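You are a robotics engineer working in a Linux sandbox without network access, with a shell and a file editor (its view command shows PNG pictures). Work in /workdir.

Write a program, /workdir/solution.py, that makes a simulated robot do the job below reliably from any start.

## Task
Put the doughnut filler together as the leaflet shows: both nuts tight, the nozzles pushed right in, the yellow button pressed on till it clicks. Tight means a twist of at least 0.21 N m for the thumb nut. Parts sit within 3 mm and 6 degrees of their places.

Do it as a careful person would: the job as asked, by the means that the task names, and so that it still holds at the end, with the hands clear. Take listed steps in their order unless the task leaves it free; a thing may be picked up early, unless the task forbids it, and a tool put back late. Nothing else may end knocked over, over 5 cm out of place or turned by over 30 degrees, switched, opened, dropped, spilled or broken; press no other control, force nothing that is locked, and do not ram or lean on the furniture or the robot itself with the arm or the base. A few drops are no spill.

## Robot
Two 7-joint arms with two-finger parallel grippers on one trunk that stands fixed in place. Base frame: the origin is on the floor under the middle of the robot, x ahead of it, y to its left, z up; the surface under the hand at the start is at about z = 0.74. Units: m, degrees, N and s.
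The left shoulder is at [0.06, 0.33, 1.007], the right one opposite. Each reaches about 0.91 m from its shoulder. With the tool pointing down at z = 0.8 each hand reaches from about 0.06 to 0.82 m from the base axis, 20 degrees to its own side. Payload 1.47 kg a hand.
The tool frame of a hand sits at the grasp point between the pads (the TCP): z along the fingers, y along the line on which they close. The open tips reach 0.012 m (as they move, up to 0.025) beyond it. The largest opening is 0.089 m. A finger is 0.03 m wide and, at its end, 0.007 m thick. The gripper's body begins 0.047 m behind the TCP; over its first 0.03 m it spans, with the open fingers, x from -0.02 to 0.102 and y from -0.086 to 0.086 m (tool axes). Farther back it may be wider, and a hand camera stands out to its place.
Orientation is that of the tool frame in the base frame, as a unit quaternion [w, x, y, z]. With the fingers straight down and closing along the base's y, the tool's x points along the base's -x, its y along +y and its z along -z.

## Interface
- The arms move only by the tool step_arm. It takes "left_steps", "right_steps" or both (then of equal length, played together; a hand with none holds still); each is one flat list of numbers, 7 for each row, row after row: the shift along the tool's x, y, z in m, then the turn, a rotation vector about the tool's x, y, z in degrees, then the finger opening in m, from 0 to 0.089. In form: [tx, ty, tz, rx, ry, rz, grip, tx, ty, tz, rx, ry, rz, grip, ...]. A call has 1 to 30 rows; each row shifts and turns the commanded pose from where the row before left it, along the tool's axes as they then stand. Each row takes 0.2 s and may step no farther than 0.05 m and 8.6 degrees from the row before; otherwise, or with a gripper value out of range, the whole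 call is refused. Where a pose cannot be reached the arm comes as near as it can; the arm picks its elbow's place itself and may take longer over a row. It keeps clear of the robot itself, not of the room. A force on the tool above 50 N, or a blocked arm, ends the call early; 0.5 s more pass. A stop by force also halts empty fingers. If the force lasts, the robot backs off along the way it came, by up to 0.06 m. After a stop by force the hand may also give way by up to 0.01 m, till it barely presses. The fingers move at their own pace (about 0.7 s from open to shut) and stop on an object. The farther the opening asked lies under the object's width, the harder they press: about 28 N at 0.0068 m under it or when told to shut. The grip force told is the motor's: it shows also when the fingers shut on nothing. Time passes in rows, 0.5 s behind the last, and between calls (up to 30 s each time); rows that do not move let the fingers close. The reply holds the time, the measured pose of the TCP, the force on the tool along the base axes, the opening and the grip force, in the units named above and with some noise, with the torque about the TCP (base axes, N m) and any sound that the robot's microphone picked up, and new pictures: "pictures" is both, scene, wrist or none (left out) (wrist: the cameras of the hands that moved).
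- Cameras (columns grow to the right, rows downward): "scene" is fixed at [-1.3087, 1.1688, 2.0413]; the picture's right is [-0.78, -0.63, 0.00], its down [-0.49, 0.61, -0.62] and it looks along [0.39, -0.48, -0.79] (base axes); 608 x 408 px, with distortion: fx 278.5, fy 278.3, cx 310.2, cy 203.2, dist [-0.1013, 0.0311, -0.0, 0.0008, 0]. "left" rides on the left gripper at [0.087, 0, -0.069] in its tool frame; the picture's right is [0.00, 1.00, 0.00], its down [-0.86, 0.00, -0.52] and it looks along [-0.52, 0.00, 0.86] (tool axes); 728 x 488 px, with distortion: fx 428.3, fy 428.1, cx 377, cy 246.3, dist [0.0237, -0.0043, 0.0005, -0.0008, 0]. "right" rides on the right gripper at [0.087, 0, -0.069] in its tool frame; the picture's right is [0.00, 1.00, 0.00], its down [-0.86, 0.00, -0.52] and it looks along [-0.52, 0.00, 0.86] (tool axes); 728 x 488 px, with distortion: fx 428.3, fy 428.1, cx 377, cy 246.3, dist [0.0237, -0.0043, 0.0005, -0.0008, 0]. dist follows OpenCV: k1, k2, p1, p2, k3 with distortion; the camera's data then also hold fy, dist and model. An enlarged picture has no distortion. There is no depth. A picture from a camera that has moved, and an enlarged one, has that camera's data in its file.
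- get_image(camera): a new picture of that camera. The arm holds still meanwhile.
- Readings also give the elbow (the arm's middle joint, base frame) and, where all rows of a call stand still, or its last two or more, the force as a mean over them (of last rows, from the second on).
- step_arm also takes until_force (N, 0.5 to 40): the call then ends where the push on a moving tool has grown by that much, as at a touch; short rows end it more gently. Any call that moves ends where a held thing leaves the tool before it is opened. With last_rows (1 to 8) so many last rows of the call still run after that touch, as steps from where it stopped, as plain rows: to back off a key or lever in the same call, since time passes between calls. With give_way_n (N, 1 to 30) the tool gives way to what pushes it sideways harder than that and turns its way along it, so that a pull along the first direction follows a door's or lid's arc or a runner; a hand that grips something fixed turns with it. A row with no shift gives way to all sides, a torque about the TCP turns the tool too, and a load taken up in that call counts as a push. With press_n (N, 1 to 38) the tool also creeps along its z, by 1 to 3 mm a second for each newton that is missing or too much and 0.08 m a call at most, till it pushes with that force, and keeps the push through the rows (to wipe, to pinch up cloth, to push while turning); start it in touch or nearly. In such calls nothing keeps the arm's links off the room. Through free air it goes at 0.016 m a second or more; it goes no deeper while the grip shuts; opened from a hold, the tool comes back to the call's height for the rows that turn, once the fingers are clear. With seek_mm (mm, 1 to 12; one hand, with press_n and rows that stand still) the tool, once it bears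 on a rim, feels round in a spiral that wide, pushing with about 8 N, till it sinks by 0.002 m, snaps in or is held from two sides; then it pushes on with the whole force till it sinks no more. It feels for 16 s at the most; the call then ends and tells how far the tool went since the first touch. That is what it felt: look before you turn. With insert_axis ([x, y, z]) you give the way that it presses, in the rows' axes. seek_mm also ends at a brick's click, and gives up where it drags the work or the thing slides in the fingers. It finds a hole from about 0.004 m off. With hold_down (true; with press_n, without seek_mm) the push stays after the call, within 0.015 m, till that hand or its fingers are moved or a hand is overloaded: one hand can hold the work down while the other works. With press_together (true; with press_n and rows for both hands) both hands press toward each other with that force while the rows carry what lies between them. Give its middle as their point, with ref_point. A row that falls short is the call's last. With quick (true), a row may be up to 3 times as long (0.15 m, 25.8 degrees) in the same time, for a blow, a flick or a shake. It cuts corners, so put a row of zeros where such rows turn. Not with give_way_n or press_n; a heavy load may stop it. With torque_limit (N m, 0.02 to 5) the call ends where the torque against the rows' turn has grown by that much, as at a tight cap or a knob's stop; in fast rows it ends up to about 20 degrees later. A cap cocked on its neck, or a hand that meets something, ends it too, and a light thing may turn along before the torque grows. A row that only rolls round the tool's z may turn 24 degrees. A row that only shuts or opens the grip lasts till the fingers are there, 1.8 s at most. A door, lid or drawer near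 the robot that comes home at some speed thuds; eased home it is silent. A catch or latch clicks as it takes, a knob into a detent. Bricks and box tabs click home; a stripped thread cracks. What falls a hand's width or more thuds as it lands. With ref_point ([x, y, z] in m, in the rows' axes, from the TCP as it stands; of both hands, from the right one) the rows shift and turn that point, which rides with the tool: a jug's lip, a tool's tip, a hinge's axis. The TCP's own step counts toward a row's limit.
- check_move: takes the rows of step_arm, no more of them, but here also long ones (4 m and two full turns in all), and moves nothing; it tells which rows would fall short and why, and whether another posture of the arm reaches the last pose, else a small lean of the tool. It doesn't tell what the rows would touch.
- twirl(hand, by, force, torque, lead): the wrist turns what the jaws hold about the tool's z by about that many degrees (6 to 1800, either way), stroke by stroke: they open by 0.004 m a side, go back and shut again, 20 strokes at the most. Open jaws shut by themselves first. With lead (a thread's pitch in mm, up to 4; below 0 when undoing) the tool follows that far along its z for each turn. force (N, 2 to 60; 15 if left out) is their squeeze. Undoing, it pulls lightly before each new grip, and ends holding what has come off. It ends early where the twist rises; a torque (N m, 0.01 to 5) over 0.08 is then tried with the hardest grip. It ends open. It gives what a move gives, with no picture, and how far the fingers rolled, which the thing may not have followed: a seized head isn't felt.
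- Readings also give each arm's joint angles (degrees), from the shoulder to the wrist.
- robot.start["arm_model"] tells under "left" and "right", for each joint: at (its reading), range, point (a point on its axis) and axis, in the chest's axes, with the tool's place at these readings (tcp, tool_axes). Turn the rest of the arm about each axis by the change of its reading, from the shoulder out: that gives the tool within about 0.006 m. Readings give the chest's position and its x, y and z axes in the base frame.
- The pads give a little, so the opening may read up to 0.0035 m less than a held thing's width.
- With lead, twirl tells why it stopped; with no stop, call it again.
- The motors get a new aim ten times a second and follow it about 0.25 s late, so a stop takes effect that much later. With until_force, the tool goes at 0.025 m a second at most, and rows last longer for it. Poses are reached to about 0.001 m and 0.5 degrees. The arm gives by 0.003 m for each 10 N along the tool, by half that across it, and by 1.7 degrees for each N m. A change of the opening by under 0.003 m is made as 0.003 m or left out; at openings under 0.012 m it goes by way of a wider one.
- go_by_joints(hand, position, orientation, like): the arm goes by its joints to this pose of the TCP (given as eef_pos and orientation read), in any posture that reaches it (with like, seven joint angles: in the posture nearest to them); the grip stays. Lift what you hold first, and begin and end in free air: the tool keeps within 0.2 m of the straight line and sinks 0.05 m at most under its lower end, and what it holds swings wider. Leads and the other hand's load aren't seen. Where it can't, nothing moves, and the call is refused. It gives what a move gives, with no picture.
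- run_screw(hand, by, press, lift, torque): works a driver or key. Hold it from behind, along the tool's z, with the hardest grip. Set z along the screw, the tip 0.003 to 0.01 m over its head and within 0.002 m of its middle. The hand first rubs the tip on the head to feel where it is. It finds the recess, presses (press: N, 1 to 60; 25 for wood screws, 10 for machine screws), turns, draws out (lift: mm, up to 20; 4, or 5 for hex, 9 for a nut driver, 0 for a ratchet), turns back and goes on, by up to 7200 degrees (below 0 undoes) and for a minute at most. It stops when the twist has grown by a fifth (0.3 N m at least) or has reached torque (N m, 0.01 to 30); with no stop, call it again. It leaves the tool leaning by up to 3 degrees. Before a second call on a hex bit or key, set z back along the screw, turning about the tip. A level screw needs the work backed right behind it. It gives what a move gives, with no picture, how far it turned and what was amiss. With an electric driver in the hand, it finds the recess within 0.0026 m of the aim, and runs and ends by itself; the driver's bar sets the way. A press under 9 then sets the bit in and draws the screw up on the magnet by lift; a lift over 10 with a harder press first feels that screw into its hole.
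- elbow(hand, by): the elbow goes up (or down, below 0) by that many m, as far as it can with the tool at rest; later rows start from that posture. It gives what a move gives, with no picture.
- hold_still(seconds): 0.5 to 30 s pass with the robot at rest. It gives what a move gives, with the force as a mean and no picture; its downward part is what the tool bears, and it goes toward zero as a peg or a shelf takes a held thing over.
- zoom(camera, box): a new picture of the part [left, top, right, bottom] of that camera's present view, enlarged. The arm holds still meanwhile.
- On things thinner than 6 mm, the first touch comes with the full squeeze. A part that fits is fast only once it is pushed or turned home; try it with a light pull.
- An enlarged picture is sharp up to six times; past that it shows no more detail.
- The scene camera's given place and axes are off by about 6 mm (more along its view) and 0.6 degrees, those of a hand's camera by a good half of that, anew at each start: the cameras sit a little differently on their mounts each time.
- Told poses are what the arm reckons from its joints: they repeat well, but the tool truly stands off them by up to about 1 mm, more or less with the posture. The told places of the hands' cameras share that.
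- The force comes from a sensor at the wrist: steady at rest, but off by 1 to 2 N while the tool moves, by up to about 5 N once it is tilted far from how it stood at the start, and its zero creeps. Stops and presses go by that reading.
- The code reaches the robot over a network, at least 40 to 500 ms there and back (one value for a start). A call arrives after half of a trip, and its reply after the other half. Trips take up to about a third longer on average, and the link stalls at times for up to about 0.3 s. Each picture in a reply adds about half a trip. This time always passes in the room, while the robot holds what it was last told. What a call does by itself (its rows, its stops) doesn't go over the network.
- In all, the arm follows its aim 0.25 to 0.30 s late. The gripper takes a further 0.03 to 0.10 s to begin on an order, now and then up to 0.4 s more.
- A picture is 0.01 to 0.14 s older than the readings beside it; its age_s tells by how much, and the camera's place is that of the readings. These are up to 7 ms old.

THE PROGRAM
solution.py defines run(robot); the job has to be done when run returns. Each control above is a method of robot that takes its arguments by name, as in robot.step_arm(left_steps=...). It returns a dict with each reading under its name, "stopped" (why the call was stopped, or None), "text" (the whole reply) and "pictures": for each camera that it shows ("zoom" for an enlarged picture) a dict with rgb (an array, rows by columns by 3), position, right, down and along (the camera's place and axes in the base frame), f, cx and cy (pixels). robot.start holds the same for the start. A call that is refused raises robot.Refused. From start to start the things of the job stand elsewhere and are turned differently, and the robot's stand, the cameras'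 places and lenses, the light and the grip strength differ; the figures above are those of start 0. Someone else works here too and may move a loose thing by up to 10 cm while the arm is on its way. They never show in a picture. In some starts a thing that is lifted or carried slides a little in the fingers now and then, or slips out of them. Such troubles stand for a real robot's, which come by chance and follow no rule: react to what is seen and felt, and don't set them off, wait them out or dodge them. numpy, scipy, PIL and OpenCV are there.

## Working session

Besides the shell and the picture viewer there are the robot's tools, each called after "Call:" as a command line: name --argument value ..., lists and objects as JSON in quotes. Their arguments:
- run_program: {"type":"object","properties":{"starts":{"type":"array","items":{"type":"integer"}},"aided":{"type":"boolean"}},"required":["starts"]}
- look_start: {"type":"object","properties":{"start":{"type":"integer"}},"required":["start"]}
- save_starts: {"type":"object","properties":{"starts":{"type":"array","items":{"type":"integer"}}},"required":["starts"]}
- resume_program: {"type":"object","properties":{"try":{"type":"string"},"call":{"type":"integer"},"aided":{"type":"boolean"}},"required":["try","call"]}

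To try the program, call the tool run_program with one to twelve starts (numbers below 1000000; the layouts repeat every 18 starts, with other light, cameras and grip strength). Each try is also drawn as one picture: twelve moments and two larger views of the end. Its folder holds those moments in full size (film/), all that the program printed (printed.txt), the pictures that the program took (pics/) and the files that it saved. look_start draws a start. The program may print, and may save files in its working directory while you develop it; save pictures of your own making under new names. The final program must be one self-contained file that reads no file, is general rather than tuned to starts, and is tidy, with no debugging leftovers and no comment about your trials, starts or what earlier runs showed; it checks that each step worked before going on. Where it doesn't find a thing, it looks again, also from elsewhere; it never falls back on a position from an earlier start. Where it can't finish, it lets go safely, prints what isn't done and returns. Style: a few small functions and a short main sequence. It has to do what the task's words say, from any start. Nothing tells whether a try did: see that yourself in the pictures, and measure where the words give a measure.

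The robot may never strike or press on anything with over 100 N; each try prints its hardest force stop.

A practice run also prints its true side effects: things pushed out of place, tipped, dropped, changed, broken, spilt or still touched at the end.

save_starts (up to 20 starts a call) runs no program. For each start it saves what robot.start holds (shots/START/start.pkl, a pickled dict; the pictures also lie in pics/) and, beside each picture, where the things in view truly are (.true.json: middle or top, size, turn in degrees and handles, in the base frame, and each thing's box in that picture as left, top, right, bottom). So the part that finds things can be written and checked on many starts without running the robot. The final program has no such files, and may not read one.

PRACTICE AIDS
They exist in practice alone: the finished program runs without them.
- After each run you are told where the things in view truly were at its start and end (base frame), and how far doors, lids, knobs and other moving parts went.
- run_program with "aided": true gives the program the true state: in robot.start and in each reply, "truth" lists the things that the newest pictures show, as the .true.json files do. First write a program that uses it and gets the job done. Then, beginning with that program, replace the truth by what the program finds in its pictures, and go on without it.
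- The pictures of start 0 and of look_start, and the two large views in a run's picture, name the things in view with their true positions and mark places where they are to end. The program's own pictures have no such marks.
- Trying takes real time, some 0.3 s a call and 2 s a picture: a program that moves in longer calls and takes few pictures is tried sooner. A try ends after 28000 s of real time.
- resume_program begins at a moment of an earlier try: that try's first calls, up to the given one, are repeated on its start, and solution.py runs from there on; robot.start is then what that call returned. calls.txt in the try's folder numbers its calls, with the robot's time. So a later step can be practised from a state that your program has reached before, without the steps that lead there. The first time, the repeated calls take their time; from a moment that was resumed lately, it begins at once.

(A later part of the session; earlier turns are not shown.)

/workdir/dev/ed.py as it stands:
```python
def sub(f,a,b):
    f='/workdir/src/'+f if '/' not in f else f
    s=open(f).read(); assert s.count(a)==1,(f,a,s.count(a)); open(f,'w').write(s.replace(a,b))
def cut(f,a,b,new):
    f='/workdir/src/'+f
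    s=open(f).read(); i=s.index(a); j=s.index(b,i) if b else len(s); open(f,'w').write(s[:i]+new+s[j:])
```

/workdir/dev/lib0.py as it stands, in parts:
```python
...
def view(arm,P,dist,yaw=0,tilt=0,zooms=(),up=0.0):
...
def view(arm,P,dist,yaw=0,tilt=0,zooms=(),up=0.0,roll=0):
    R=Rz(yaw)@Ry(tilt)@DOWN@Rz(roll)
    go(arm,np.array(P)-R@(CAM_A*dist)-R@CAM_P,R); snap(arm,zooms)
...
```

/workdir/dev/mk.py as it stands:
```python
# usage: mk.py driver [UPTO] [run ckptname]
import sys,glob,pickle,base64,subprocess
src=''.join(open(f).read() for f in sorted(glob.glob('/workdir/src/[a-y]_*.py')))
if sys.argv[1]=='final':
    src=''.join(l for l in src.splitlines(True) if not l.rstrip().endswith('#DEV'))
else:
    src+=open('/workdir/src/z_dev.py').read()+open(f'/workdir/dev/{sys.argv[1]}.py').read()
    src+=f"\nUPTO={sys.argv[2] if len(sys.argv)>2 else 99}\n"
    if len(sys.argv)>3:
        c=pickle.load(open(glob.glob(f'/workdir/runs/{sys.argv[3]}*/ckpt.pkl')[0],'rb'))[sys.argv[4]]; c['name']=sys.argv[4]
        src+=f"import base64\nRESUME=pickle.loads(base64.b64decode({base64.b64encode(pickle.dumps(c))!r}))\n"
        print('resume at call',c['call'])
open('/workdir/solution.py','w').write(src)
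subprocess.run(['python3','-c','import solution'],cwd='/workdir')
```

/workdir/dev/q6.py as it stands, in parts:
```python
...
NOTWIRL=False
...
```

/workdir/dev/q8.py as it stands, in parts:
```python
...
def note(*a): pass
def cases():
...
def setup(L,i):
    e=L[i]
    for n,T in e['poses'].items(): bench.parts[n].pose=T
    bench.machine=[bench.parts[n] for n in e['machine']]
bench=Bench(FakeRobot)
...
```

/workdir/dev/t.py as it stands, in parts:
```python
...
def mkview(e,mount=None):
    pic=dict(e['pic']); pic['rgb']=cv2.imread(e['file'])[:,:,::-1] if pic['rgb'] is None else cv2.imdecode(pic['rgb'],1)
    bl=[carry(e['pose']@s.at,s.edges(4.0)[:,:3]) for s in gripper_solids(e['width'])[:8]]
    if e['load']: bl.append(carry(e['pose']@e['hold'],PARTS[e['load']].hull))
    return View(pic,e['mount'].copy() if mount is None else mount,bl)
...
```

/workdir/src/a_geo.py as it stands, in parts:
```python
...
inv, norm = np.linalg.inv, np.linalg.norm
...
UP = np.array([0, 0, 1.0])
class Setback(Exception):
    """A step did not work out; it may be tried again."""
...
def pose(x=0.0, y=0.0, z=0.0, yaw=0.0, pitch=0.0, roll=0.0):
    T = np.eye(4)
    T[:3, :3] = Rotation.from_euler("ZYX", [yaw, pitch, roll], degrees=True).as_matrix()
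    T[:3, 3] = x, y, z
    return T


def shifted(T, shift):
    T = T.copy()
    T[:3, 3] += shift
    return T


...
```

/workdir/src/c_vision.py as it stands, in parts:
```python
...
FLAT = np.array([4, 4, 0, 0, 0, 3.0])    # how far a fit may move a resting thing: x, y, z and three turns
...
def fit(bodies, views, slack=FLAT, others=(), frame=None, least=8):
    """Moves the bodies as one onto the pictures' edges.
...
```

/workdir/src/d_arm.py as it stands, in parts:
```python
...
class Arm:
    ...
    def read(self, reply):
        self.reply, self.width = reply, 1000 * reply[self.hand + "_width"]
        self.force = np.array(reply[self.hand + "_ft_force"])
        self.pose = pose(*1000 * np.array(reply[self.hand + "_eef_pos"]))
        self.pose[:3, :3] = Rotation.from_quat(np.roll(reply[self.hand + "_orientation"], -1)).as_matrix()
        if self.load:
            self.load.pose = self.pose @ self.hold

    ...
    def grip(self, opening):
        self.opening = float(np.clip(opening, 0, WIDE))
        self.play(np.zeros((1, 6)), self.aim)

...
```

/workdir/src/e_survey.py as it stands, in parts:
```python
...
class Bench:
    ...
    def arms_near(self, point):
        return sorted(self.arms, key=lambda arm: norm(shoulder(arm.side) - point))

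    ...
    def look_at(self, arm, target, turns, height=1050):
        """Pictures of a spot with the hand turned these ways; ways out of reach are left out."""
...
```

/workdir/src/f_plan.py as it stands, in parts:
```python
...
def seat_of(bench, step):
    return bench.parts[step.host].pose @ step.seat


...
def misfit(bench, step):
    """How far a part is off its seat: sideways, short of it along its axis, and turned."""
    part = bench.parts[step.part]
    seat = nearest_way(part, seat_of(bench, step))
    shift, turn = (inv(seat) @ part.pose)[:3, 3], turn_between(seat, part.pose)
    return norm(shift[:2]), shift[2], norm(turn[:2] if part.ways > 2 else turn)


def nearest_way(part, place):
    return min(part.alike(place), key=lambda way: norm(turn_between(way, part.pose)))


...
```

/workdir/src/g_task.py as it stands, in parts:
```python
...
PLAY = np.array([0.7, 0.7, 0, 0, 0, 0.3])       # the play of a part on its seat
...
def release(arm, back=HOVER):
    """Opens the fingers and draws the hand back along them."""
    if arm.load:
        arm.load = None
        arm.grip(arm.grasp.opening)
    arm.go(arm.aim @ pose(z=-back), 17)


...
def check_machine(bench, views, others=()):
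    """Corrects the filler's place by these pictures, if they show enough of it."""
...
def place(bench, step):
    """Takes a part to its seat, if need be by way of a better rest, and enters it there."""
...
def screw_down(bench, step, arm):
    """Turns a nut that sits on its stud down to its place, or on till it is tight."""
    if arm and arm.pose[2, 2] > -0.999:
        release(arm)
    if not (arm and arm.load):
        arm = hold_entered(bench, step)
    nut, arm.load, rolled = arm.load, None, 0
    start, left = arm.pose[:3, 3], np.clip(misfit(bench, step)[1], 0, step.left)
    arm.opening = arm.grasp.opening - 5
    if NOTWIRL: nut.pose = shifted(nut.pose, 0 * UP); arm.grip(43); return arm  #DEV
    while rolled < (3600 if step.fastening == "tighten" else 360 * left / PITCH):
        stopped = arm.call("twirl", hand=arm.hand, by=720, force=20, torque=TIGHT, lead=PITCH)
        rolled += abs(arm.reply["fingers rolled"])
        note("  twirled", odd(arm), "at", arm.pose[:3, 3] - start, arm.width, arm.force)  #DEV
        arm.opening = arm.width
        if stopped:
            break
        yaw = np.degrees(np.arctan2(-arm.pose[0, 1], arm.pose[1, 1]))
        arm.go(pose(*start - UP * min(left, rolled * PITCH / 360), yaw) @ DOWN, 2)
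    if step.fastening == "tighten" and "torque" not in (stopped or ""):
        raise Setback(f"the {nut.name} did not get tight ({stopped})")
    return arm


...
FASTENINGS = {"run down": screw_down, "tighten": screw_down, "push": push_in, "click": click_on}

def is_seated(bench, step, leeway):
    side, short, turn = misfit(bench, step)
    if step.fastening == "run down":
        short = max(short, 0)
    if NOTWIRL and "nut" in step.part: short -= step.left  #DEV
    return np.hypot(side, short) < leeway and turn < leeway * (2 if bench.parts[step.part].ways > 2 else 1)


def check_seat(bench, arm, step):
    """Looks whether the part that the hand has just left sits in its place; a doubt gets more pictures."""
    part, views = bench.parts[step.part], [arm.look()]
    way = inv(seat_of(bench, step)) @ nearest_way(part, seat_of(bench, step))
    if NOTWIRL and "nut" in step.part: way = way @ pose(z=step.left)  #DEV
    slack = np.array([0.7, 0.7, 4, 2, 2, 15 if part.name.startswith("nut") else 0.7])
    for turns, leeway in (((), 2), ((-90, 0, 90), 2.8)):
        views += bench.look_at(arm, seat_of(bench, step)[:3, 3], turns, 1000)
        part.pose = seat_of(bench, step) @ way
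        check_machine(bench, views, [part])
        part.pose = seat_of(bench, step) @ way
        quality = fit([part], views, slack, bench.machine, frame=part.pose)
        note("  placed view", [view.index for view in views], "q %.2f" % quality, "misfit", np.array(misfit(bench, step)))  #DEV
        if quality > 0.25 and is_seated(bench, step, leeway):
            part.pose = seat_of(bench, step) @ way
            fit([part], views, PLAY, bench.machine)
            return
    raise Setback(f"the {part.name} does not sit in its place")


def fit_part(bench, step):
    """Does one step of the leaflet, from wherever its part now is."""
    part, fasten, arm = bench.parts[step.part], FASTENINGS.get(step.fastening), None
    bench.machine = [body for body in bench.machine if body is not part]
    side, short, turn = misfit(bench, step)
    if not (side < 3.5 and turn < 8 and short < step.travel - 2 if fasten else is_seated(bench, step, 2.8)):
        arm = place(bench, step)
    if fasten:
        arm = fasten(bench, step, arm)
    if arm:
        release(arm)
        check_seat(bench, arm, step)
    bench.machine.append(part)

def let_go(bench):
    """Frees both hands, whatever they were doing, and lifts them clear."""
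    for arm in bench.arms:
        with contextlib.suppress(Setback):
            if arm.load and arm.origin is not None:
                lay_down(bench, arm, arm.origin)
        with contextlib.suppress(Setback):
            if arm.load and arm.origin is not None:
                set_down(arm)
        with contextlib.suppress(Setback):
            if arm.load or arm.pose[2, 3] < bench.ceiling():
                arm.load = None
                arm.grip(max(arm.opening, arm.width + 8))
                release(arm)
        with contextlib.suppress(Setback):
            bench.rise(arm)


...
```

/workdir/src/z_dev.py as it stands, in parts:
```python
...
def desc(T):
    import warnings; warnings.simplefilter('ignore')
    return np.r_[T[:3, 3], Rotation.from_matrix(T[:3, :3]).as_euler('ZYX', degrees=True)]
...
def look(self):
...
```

```bash
cd /workdir && cat dev/ed.py && python3 - <<'EOF'
s=open('src/g_task.py').read()
a=s.index('def is_seated('); b=s.index('def let_go(')
new='''def is_seated(bench, step, leeway):
    side, short, turn = misfit(bench, step)
    if step.fastening == "run down":
        short = max(short, 0)
    return np.hypot(side, short) < leeway and turn < leeway * (2 if bench.parts[step.part].ways > 2 else 0.7)


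def check_base(bench, views, part):
    """Corrects the base's place by its own edges, so that the parts on it cannot hand down an error."""
    base, known = bench.machine[0], bench.machine[0].pose
    quality = fit([base], views, FLAT / [2, 2, 1, 1, 1, 4], [*bench.machine, part], least=120)
    note("  base alone q %.2f" % quality, "moved", desc(inv(known) @ base.pose)[:4])  #DEV
    if not quality > 0.45:
        base.pose = known


def sits(bench, step, views, leeway, clearness=0.25):
    """Whether these pictures show the part in its place."""
    part, lobed, found = bench.parts[step.part], "nut" in step.part, []
    part.pose = nearest_way(part, seat_of(bench, step))
    check_machine(bench, views, [part])
    check_base(bench, views, part)
    seat, slack = nearest_way(part, seat_of(bench, step)), np.array([0.7, 0.7, 4, 2, 2, 15 if lobed else 0.7])
    for part.pose in [seat, seat @ pose(yaw=30)][:1 + lobed]:
        found.append((np.nan_to_num(fit([part], views, slack, bench.machine, frame=part.pose)), part.pose))
    quality, part.pose = max(found, key=lambda item: item[0])
    note("  placed view", [view.index for view in views], "q %.2f" % quality, "misfit", np.array(misfit(bench, step)))  #DEV
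    if quality < clearness or not is_seated(bench, step, leeway):
        return False
    part.pose = nearest_way(part, seat)
    fit([part], views, PLAY, bench.machine)
    return True


def look_round(bench, arm, step):
    return bench.look_at(arm, seat_of(bench, step)[:3, 3], (-90, 0, 90), 1000)


def check_seat(bench, arm, step):
    """Looks whether the part that the hand has just left sits in its place; a doubt gets more pictures."""
    views = [arm.look()]
    if not (sits(bench, step, views, 2) or sits(bench, step, views + look_round(bench, arm, step), 2.8)):
        raise Setback(f"the {step.part} does not sit in its place")


def is_entered(bench, step):
    """Whether the part is on its seat already: ready to be fastened, or right down if it needs no fastening."""
    side, short, turn = misfit(bench, step)
    if step.fastening:
        return side < 3.5 and turn < 8 and short < step.travel - 2
    arm = bench.arms_near(seat_of(bench, step)[:3, 3])[0]
    return is_seated(bench, step, 3.5) and sits(bench, step, look_round(bench, arm, step) or [arm.look()], 2.8, 0.15)


def fit_part(bench, step):
    """Does one step of the leaflet, from wherever its part now is."""
    part, fasten = bench.parts[step.part], FASTENINGS.get(step.fastening)
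    bench.machine = [body for body in bench.machine if body is not part]
    arm = None if is_entered(bench, step) else place(bench, step)
    if fasten:
        arm = fasten(bench, step, arm)
    if arm:
        release(arm)
        check_seat(bench, arm, step)
    bench.machine.append(part)


'''
s=s[:a]+new+s[b:]
s=s.replace('''    if NOTWIRL: nut.pose = shifted(nut.pose, 0 * UP); arm.grip(43); return arm  #DEV\n''','')
open('src/g_task.py','w').write(s)
EOF
OMP_NUM_THREADS=1 python3 dev/q6.py | grep -vE "  find |hold view|searched|held|PICK" | sed -E 's/ +/ /g; s/_left|_right//g; s/rel seat.*//'
```

```text
def sub(f,a,b):
    f='/workdir/src/'+f if '/' not in f else f
    s=open(f).read(); assert s.count(a)==1,(f,a,s.count(a)); open(f,'w').write(s.replace(a,b))
def cut(f,a,b,new):
    f='/workdir/src/'+f
    s=open(f).read(); i=s.index(a); j=s.index(b,i) if b else len(s); open(f,'w').write(s[:i]+new+s[j:])
 machine view ['055'] q 0.67 moved [-0.28 -0.78 0.18 -0.03]
 base [544.42 24.92 740.18 -28.8 ] 
 machine view ['055', '057'] q 0.59 moved [ 0.04 -0.66 0.68 -0.07]
 base [544.14 24.33 740.85 -28.87] 
 machine view ['068'] q 0.53 moved [-0.47 1.01 -1.16 0.01]
 base alone q 0.53 moved [ 0. -0. -0. -0.]
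 placed view ['068'] q 0.62 misfit [1.53 2.93 3.13]
 machine view ['068', '071', '074', '076'] q 0.63 moved [ 0.19 -0.01 -0.09 0.08]
 base alone q 0.63 moved [ 0. 0.01 -0. 0. ]
 placed view ['068', '071', '074', '076'] q 0.45 misfit [1.03 2.47 2.39]
SETBACK the pan does not sit in its place
 base [544.38 25.33 739.61 -28.78] 
FIND 0.6881039707216992 [527.22 -10.41 767.61 152.73 0. 0. ]
FIND 0.8469892734685426 [597.09 297.86 804. 87.88 -0. 180. ]
 machine view ['116'] q 0.46 moved [ 1.18 -2.13 0.32 -0.85]
 base [544.4 22.9 739.92 -29.63] 
 machine view ['116', '118'] q 0.47 moved [ 0.3 0. -0.03 -0.29]
 base [544.66 22.75 739.9 -29.93] 
 machine view ['125'] q 0.34 moved [-1.2 0.12 -0.07 -0.01]
 base alone q 0.43 moved [-0.3 1.47 -0. 1.25]
 placed view ['125'] q 0.80 misfit [1.55 0.71 1.21]
 base [543.68 23.46 739.82 -29.93] 
 machine view ['139'] q 0.54 moved [ 1.06 0.18 0.33 -0.03]
 base [544.69 23.08 740.15 -29.96] 
 machine view ['145'] q 0.58 moved [ 0.05 -0.03 0.11 -0.02]
 base alone q 0.49 moved [-0.74 1.46 -0. 0.94]
 placed view ['145'] q 0.70 misfit [0.57 1.34 0.8 ]
 base [544.81 24.66 740.25 -29.05] 
 machine view ['159'] q 0.59 moved [-0.53 0.16 0.06 -0.04]
 base [544.42 25.06 740.31 -29.09] 
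 machine view ['159', '161'] q 0.56 moved [ 0.05 0.14 -0.03 -0.09]
 base [544.53 25.16 740.28 -29.18] 
 machine view ['167'] q 0.56 moved [ 0.01 -0.35 -0.15 -0.03]
 base alone q 0.53 moved [-0.39 0.8 -0. 0.06]
 placed view ['167'] q 0.73 misfit [1.03 1.71 0.77]
 base [544.41 25.74 740.13 -29.15] 
 machine view ['181'] q 0.39 moved [ 0.11 -0.67 0.11 0.38]
 base [544.18 25.1 740.25 -28.77] 
 machine view ['191'] q 0.40 moved [ 0.42 -0.11 0.21 -0. ]
 base [544.49 24.81 740.45 -28.77] 
 machine view ['191', '193'] q 0.39 moved [-0.16 0.05 -0.02 -0.02]
 base [544.37 24.93 740.43 -28.79] 
 machine view ['203'] q 0.38 moved [-0.24 -0.28 -0.19 0.02]
 base [544.02 24.8 740.24 -28.76] 
FIND 0.855722305087484 [435.67 321.75 771.17 -93.01 0.09 0.68]
 machine view ['240'] q 0.39 moved [0.22 0.39 0.08 0.01]
 base [544.4 25.03 740.32 -28.75] 
 machine view ['250'] q 0.43 moved [ 0.62 0.53 0.74 -0. ]
 base [545.2 25.2 741.06 -28.75] 
 machine view ['259'] q 0.41 moved [ 0.03 -0.29 -0.1 -0.01]
 base [545.09 24.93 740.96 -28.76] 
 machine view ['259', '262'] q 0.38 moved [-0.23 -0.26 -0.36 -0.08]
 base [544.76 24.81 740.6 -28.84] 
FIND 0.8495184199637652 [435.63 321.69 770.74 -93.03 0.13 0.78]
 machine view ['298'] q 0.45 moved [ 0.54 0.96 0.27 -1.06]
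 base [545.69 25.39 740.88 -29.91] 
 machine view ['308'] q 0.45 moved [ 0.06 0.15 -0.05 -0. ]
 base [545.82 25.49 740.82 -29.91] 
 machine view ['317'] q 0.44 moved [-0.07 -0.35 -0.02 -0.02]
 base [545.58 25.22 740.81 -29.93] 
FIND 0.8562316169521184 [436.71 321.43 771.04 -93.29 0.08 0.84]
 machine view ['353'] q 0.47 moved [-1.83 -0. -0.4 0.3 ]
 base [543.99 26.13 740.41 -29.62] 
 machine view ['363'] q 0.44 moved [-1.19 -0.61 -0.1 0.18]
 base alone q 0.49 moved [ 2.06 -0.56 0. 0.73]
 placed view ['363'] q 0.82 misfit [ 1.05 -0.27 0.27]
 base [544.17 24.69 740.31 -28.71] 
 machine view ['381'] q 0.54 moved [ 0.74 -0.25 -0.9 -0.22]
 base [544.7 24.11 739.41 -28.93] 
 machine view ['388'] q 0.49 moved [-0.82 0.54 1.23 0.09]
 base alone q 0.47 moved [ 0.18 -0.02 -0. 0.07]
 placed view ['388'] q 0.66 misfit [0.66 0.66 0.24]
 base [544.39 24.87 740.63 -28.77] 
 machine view ['407'] q 0.52 moved [0.12 0.12 0.2 0.03]
 base [544.56 24.92 740.84 -28.74] 
 machine view ['418'] q 0.51 moved [ 0.23 0.61 -1.32 -0.07]
 base alone q 0.65 moved [-0.33 -0.02 -0. 0.07]
 placed view ['418'] q 0.52 misfit [ 0.61 -0.61 1.48]
 base [544.75 25.49 739.52 -28.75] 
 machine view ['431'] q 0.53 moved [-0.33 0.18 1.11 -0.27]
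 base [544.55 25.81 740.63 -29.02] 
 machine view ['445'] q 0.69 moved [ 0.82 -0.37 -0.15 0.33]
 base alone q 0.61 moved [ 0.21 0.3 -0. -0.06]
 placed view ['445'] q 0.54 misfit [ 0.64 -0.67 0.72]
 base [545.41 25.24 740.48 -28.74] 
FIND 0.6279142870763261 [632.57 22.71 853.48 2.06 -0. 0. ]
 machine view ['470'] q 0.56 moved [-0.51 -0.05 0.6 0.01]
 base alone q 0.61 moved [-0.34 0.29 -0. -0. ]
 placed view ['470'] q 0.50 misfit [ 1.85 -2.41 0.75]
 machine view ['470', '473', '475', '477'] q 0.55 moved [-0.1 0.04 0.03 0.06]
 base alone q 0.58 moved [ 0.03 -0.06 -0. 0.05]
 placed view ['470', '473', '475', '477'] q 0.51 misfit [ 0.69 -0.37 0.39]
 base [544.7 25.88 741.11 -28.62] 
FIND 0.6310065495308331 [632.29 22.74 854.11 2.86 0. 0. ]
 machine view ['494'] q 0.50 moved [ 0.36 -0.59 -1.22 0.16]
 base alone q 0.38 moved [-0.1 0.28 -0. -0.06]
 placed view ['494'] q 0.52 misfit [ 1.19 -0.23 1.29]
 base [544.73 25.19 739.89 -28.45] 
```

```bash
cd /workdir && sed -i 's/    if not quality > 0.45:/    if not quality > 0.4:/' src/g_task.py && cat > dev/q9.py <<'EOF'
exec(open('/workdir/dev/q8.py').read())
N=[]
def note(*a): N.append(' '.join(map(str,a)))
st_=collections.defaultdict(list); Q=collections.defaultdict(list)
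for run,L,st,idx in cases():
    setup(L,idx[0]); V=[mkview(L[i]) for i in idx]; N.clear(); b0=inv(bench.machine[-1].pose)@bench.machine[0].pose
    try:
        a=sits(bench,st,V[:1],2); b=None if a or len(V)==1 else sits(bench,st,V,2.8)
    except Setback as s: a=b=str(s)
    st_[st.part].append((a,b,len(V))); Q[st.part].append(float(re.search(r'q (\S+)',N[-1]).group(1)))
    mv=desc(inv(b0)@inv(bench.machine[-1].pose)@bench.machine[0].pose)
    if not (a is True or b is True) or norm(mv[:2])>1 or abs(mv[3])>0.5: print(run[-3:],st.part,a,b,re.sub(' +',' ',' | '.join(N[-2:])))
for k,v in st_.items(): print(k,dict(collections.Counter(v)),sorted(Q[k])[:4])
EOF
OMP_NUM_THREADS=1 python3 dev/q9.py
```

```text
101 nut 1 False None  base alone q 0.58 moved [-0.73 0.59 -0. 0.79] | placed view [0] q 0.49 misfit [0.36 4.57 0.91]
101 nut 2 False None  base alone q 0.52 moved [-0.61 0.85 -0. 0.37] | placed view [0] q 0.63 misfit [0.96 7.78 0.93]
101 nozzle 2 False True  base alone q 0.57 moved [-0.82 0.73 -0. 0.28] | placed view [0, 0, 0, 0] q 0.57 misfit [ 0.7 -0.61 4.14]
101 button True None  base alone q 0.77 moved [-1.37 0.07 -0. 0.13] | placed view [0] q 0.72 misfit [0.69 0.3 0.89]
102 nut 1 False False  base alone q 0.60 moved [-0.11 0.03 -0. 0.02] | placed view [0, 0, 0, 0] q 0.47 misfit [0.63 5.3 1.47]
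102 nut 2 False None  base alone q 0.73 moved [ 0.15 -0.12 0. -0.02] | placed view [0] q 0.61 misfit [0.1 7.91 1.11]
102 button True None  base alone q 0.60 moved [ 0.11 -0.31 -0. -0.5 ] | placed view [0] q 0.67 misfit [ 1.24 -1.44 1.03]
102 hopper True None  base alone q 0.49 moved [-0.29 -1.51 -0. 0.87] | placed view [0] q 0.85 misfit [1.95 0.36 0.14]
104 valve True None  base alone q 0.45 moved [-1.1 -0.61 -0. -0.37] | placed view [0] q 0.62 misfit [0.51 1.13 0.68]
104 sleeve True None  base alone q 0.46 moved [-0.95 1.43 -0. 0.41] | placed view [0] q 0.67 misfit [0.55 1.11 0.33]
104 nut 1 False None  base alone q 0.55 moved [-0.11 0.3 0. 0.18] | placed view [0] q 0.46 misfit [1.26 3.21 1.51]
104 nut 2 False None  base alone q 0.50 moved [-0.67 0.75 -0. 0.5 ] | placed view [0] q 0.60 misfit [1.13 7.64 0.91]
105 pan False False  base alone q 0.67 moved [ 0. 0. -0. 0.] | placed view [0, 0, 0, 0] q 0.32 misfit [1.5 2.52 3.45]
105 nut 1 False None  base alone q 0.52 moved [ 0.2 -0.45 0. -0.3 ] | placed view [0] q 0.58 misfit [0.77 5.34 0.8 ]
105 nut 2 False None  base alone q nan moved [ 0. 0. 0. -0.] | placed view [0] q 0.46 misfit [0.59 6.09 0.97]
106 sleeve True None  base alone q 0.55 moved [ 0.73 0.85 -0. -0.48] | placed view [0] q 0.75 misfit [0.52 1.24 1.84]
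106 nut 1 False None  base alone q 0.57 moved [ 0.59 0.59 -0. -0.16] | placed view [0] q 0.58 misfit [1.02 3.99 0.76]
106 nut 2 False None  base alone q 0.70 moved [-0.03 0.42 -0. -0.09] | placed view [0] q 0.53 misfit [0.29 7.18 0.58]
107 sleeve True None  base alone q 0.51 moved [-0.12 1.17 -0. 0.25] | placed view [0] q 0.68 misfit [0.73 1.54 0.72]
107 plate True None  base alone q 0.53 moved [-0.99 -0.27 0. 0.04] | placed view [0] q 0.67 misfit [1.05 0.73 0.35]
107 nut 1 False None  base alone q nan moved [-0. 0. 0. -0.] | placed view [0] q 0.45 misfit [1.29 4. 2.59]
107 nut 2 False None  base alone q 0.74 moved [-0.74 0.48 0. 0.32] | placed view [0] q 0.45 misfit [0.93 6.65 2.79]
107 nozzle 2 False None  base alone q 0.60 moved [-1.75 -0.01 -0. 0.59] | placed view [0] q 0.35 misfit [0.51 2.25 3.13]
107 hopper True None  base alone q 0.64 moved [-1.06 -0.17 -0. 0.33] | placed view [0] q 0.81 misfit [0.38 0.46 0.15]
108 plate True None  base alone q 0.60 moved [-1.54 -0.15 -0. 0.19] | placed view [0] q 0.79 misfit [0.18 1.09 0.48]
108 nut 1 False None  base alone q 0.56 moved [ 0.5 -0.16 0. -0.01] | placed view [0] q 0.52 misfit [1.21 3.93 1.39]
108 nut 2 False None  base alone q 0.52 moved [-0.67 0.03 -0. 0.18] | placed view [0] q 0.48 misfit [1.36 6.09 2.24]
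200 sleeve True None  base alone q 0.56 moved [-0.12 1.16 -0. 0.48] | placed view [0] q 0.68 misfit [0.41 1.35 1.38]
200 plunger False False  base alone q 0.67 moved [-0.18 -0.05 -0. 0.04] | placed view [0, 0, 0, 0] q 0.15 misfit [ 0.58 -1.62 1.61]
200 hopper True None  base alone q 0.53 moved [ 0.61 -0.2 0. 0.56] | placed view [0] q 0.86 misfit [0.6 1.09 0.1 ]
202 valve True None  base alone q 0.49 moved [-1.26 0.01 0. 0.08] | placed view [0] q 0.59 misfit [0.54 0.61 1.1 ]
202 sleeve True None  base alone q 0.54 moved [-1.54 -0.67 -0. -0.52] | placed view [0] q 0.71 misfit [1.06 1.2 1.06]
202 nozzle 2 True None  base alone q 0.54 moved [-1.67 1.42 -0. 1.23] | placed view [0] q 0.60 misfit [ 1.11 -1.19 3.74]
202 plunger True None  base alone q 0.74 moved [-1.17 -0.32 -0. 0.24] | placed view [0] q 0.56 misfit [0.42 0.7 0.36]
206 valve False True  base alone q 0.57 moved [ 0.34 -0.72 -0. -0.05] | placed view [0, 0, 0, 0] q 0.62 misfit [ 0.33 -0.06 0.72]
208 valve True None  base alone q 0.52 moved [-1.31 0.05 0. 0.03] | placed view [0] q 0.63 misfit [0.48 1.59 1.38]
209 button True None  base alone q 0.79 moved [-1.35 0.48 -0. -0.15] | placed view [0] q 0.70 misfit [ 0.66 -0.46 1.18]
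209 lid True None  base alone q 0.43 moved [-2.17 1.14 -0. -0.11] | placed view [0] q 0.64 misfit [0.53 1.66 0.66]
212 valve True None  base alone q 0.46 moved [-1.23 0.45 0. -0.42] | placed view [0] q 0.70 misfit [0.61 1.03 1.33]
212 sleeve False True  base alone q 0.58 moved [-0.58 -0.36 -0. 0.36] | placed view [0, 0, 0, 0] q 0.71 misfit [0.57 0.51 0.29]
212 nut 1 True None  base alone q 0.64 moved [-0.19 -1.56 0. 0.13] | placed view [0] q 0.57 misfit [1.44 0.85 1.09]
pan {(True, None, 1): 23, (False, False, 4): 1} [0.32, 0.61, 0.62, 0.64]
block {(False, True, 4): 1, (True, None, 1): 22} [0.72, 0.77, 0.78, 0.81]
valve {(True, None, 1): 19, (False, True, 4): 3} [0.54, 0.58, 0.59, 0.59]
sleeve {(True, None, 1): 16, (False, True, 4): 6} [0.65, 0.66, 0.67, 0.67]
gasket {(True, None, 1): 21} [0.81, 0.81, 0.82, 0.83]
plate {(True, None, 1): 16, (True, None, 4): 2, (False, True, 4): 3} [0.6, 0.61, 0.65, 0.67]
nut 1 {(False, None, 1): 6, (False, False, 4): 1, (True, None, 1): 16} [0.42, 0.43, 0.43, 0.45]
nut 2 {(False, None, 1): 7, (True, None, 1): 13} [0.44, 0.45, 0.46, 0.48]
nozzle 1 {(True, None, 1): 13, (False, True, 4): 6, (True, None, 4): 1} [0.32, 0.37, 0.39, 0.39]
nozzle 2 {(False, True, 4): 4, (True, None, 1): 13, (False, None, 1): 1, (True, None, 4): 1} [0.3, 0.33, 0.35, 0.38]
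plunger {(True, None, 1): 18, (False, False, 4): 1} [0.15, 0.51, 0.54, 0.55]
button {(True, None, 1): 17} [0.6, 0.66, 0.67, 0.67]
hopper {(True, None, 1): 17} [0.73, 0.78, 0.79, 0.81]
lid {(True, None, 1): 14, (False, True, 4): 1} [0.44, 0.53, 0.57, 0.59]
```

```bash
cd /workdir && python3 - <<'EOF'
exec(open('/workdir/dev/ed.py').read())
sub('g_task.py','''    check_base(bench, views, part)
    seat,''','''    if len(views) > 2:
        check_base(bench, views, part)
    seat,''')
cut('g_task.py','def check_seat(','def is_entered(','''def check_seat(bench, arm, step):
    """Looks whether the part that the hand has just left sits in its place.

    One picture may do for a round part; a doubt gets more, and so does a long part, as others are lined up by it.
    """
    views = [arm.look()]
    plainly = bench.parts[step.part].ways > 2 and sits(bench, step, views, 2)
    if not (plainly or sits(bench, step, views + look_round(bench, arm, step), 2.8)):
        raise Setback(f"the {step.part} does not sit in its place")


''')
EOF
python3 dev/mk.py final && python3 dev/lint.py; cat dev/mock.py | head -60; python3 dev/mk.py r6
```

```text
unused def run
undefined {'refusal', 'setback'}
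lines 1818 long []
longest functions [(22, 'calibrate'), (22, 'find'), (23, 'peck'), (24, 'blue_boards'), (27, 'posture'), (45, 'make_parts')]
['print("The button was pressed as hard as the hand can, but no click was heard.")', 'print(f"{part.name}: {setback}")', 'print(f"Not finished: {setback}. Still to be fitted: {\', \'.join({step.part: None for step in to_do})}.")']
# kinematic dry run: python3 dev/mock.py layout...
exec(open('/workdir/dev/lay.py').read().split("if __name__")[0])
import traceback
NOTWIRL=False; VERB='-v' in sys.argv
def DROP(arm,poses): return False
def odd(arm): return ''
def checkpoint(*a): pass
def note(*a):
    if VERB or str(a[0]).startswith(('  carry by','relay','pull','  SETB')): print(*a)
class Dummy:
    index=0
    def unmasked(s): return s
def fit(*a,**k): return 0.8
def find(bench,part):
    on=min(b.distance(np.array([[*part.centre()[:2],750]]))[0] for b in bench.boards)<0
    if part.name!='base': part.pose=shifted(part.pose,UP*(TABLE+BOARD_TOP*on-carry(part.pose,part.hull)[:,2].min()))
class Mock:
    class Refused(Exception): pass
    def __init__(s,bench):
        s.b=bench; s.T={a.hand:a.pose for a in bench.arms}; s.w={a.hand:89. for a in bench.arms}; s.t=0; s.q={h:list(FakeRobot.start[h+'_joint angles']) for h in s.T}; s.calls=0
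    def reply(s,stopped=None,text=''):
        s.calls+=1; s.t+=0.7
        r=dict(stopped=stopped,text=text,time_s=s.t); r['fingers rolled']=900
        for h,T in s.T.items():
            q,_=posture(1 if h=='left' else -1,T)
            if q is not None: s.q[h]=list(q)
            r.update({h+'_eef_pos':T[:3,3]/1000,h+'_orientation':np.roll(Rotation.from_matrix(T[:3,:3]).as_quat(),1),h+'_width':s.w[h]/1000,h+'_ft_force':[0,0,0],h+'_moment':[0,0,0],h+'_grasp_force':0,h+'_joint angles':s.q[h]})
        return r
    def step_arm(s,left_steps=None,right_steps=None,pictures=None,**o):
        h='left' if left_steps else 'right'; rows=np.reshape(left_steps or right_steps,(-1,7)); assert 1<=len(rows)<=30
        for r in rows:
            assert norm(r[:3])<=0.05 and (norm(r[3:6])<=8.6 or (norm(r[3:5])<1e-6 and abs(r[5])<24)),r
            s.T[h]=s.T[h]@twisted(np.r_[r[:3]*1000,r[3:6]]); s.t+=0.2
        p=min(s.b.parts.values(),key=lambda p:p.distance(s.T[h][None,:3,3]+s.T[h][None,:3,2]*(fingertip(p.width)-3))[0])
        a=s.b.arms[h=='right']; p=a.load or p
        s.w[h]=max(rows[-1,6]*1000,p.width if (a.load or p.distance(s.T[h][None,:3,3]+s.T[h][None,:3,2]*(fingertip(p.width)-3))[0]<30) else 0)
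        return s.reply("force" if o.get("until_force")==5 and abs(rows[:,:3]).max()>0.0026 else None,text="heard: snap" if o.get('press_n',0)>=20 else '')
    def go_by_joints(s,hand,position,orientation,like):
        T=pose(*1000*np.array(position)); T[:3,:3]=Rotation.from_quat(np.roll(orientation,-1)).as_matrix(); s.T[hand]=T; s.t+=4; return s.reply()
    def twirl(s,hand,**k): s.t+=150; s.w[hand]=42; return s.reply('the twist at the wrist rose to the torque asked for')
Arm.look=lambda s:(s.play(np.zeros((1,6)),s.aim),Dummy())[1]
if __name__=='__main__':
  for n in [int(a) for a in sys.argv[1:] if a[0]!='-']:
    bench,th=layout(n); m=Mock(bench); t=time.time()
    for a in bench.arms: a.robot=m
    try:
        attempt(bench,bench.machine[0],lambda: bring_base_near(bench),2)
        for st in STEPS: attempt(bench,bench.parts[st.part],lambda: fit_part(bench,st),2)
        let_go(bench)
    except Exception: traceback.print_exc()
    print('layout',n,'sim %.0f calls %d cpu %.0f'%(m.t,m.calls,time.time()-t),flush=True)
```

```bash
cd /workdir && (OMP_NUM_THREADS=1 timeout 400 python3 dev/mock.py 8 13 2>&1 | tail -12); python3 dev/mk.py final && python3 dev/lint.py | head -3 && grep -nE "note\(|DEV|NOTWIRL|DROP" solution.py; df -h /workdir | tail -1
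```

```text
pull room 57.00000002399994 {0: 1, 15: 1, 30: 0}
pull room 12.000000063000002 {0: 0}
  carry by joints
layout 8 sim 1082 calls 334 cpu 58
pull room 61.86315740601173 {0: 0}
layout 13 sim 1027 calls 304 cpu 15
unused def run
undefined {'refusal', 'setback'}
lines 1818 long []
/dev/vda        252G  4.2G   77G   6% /
```

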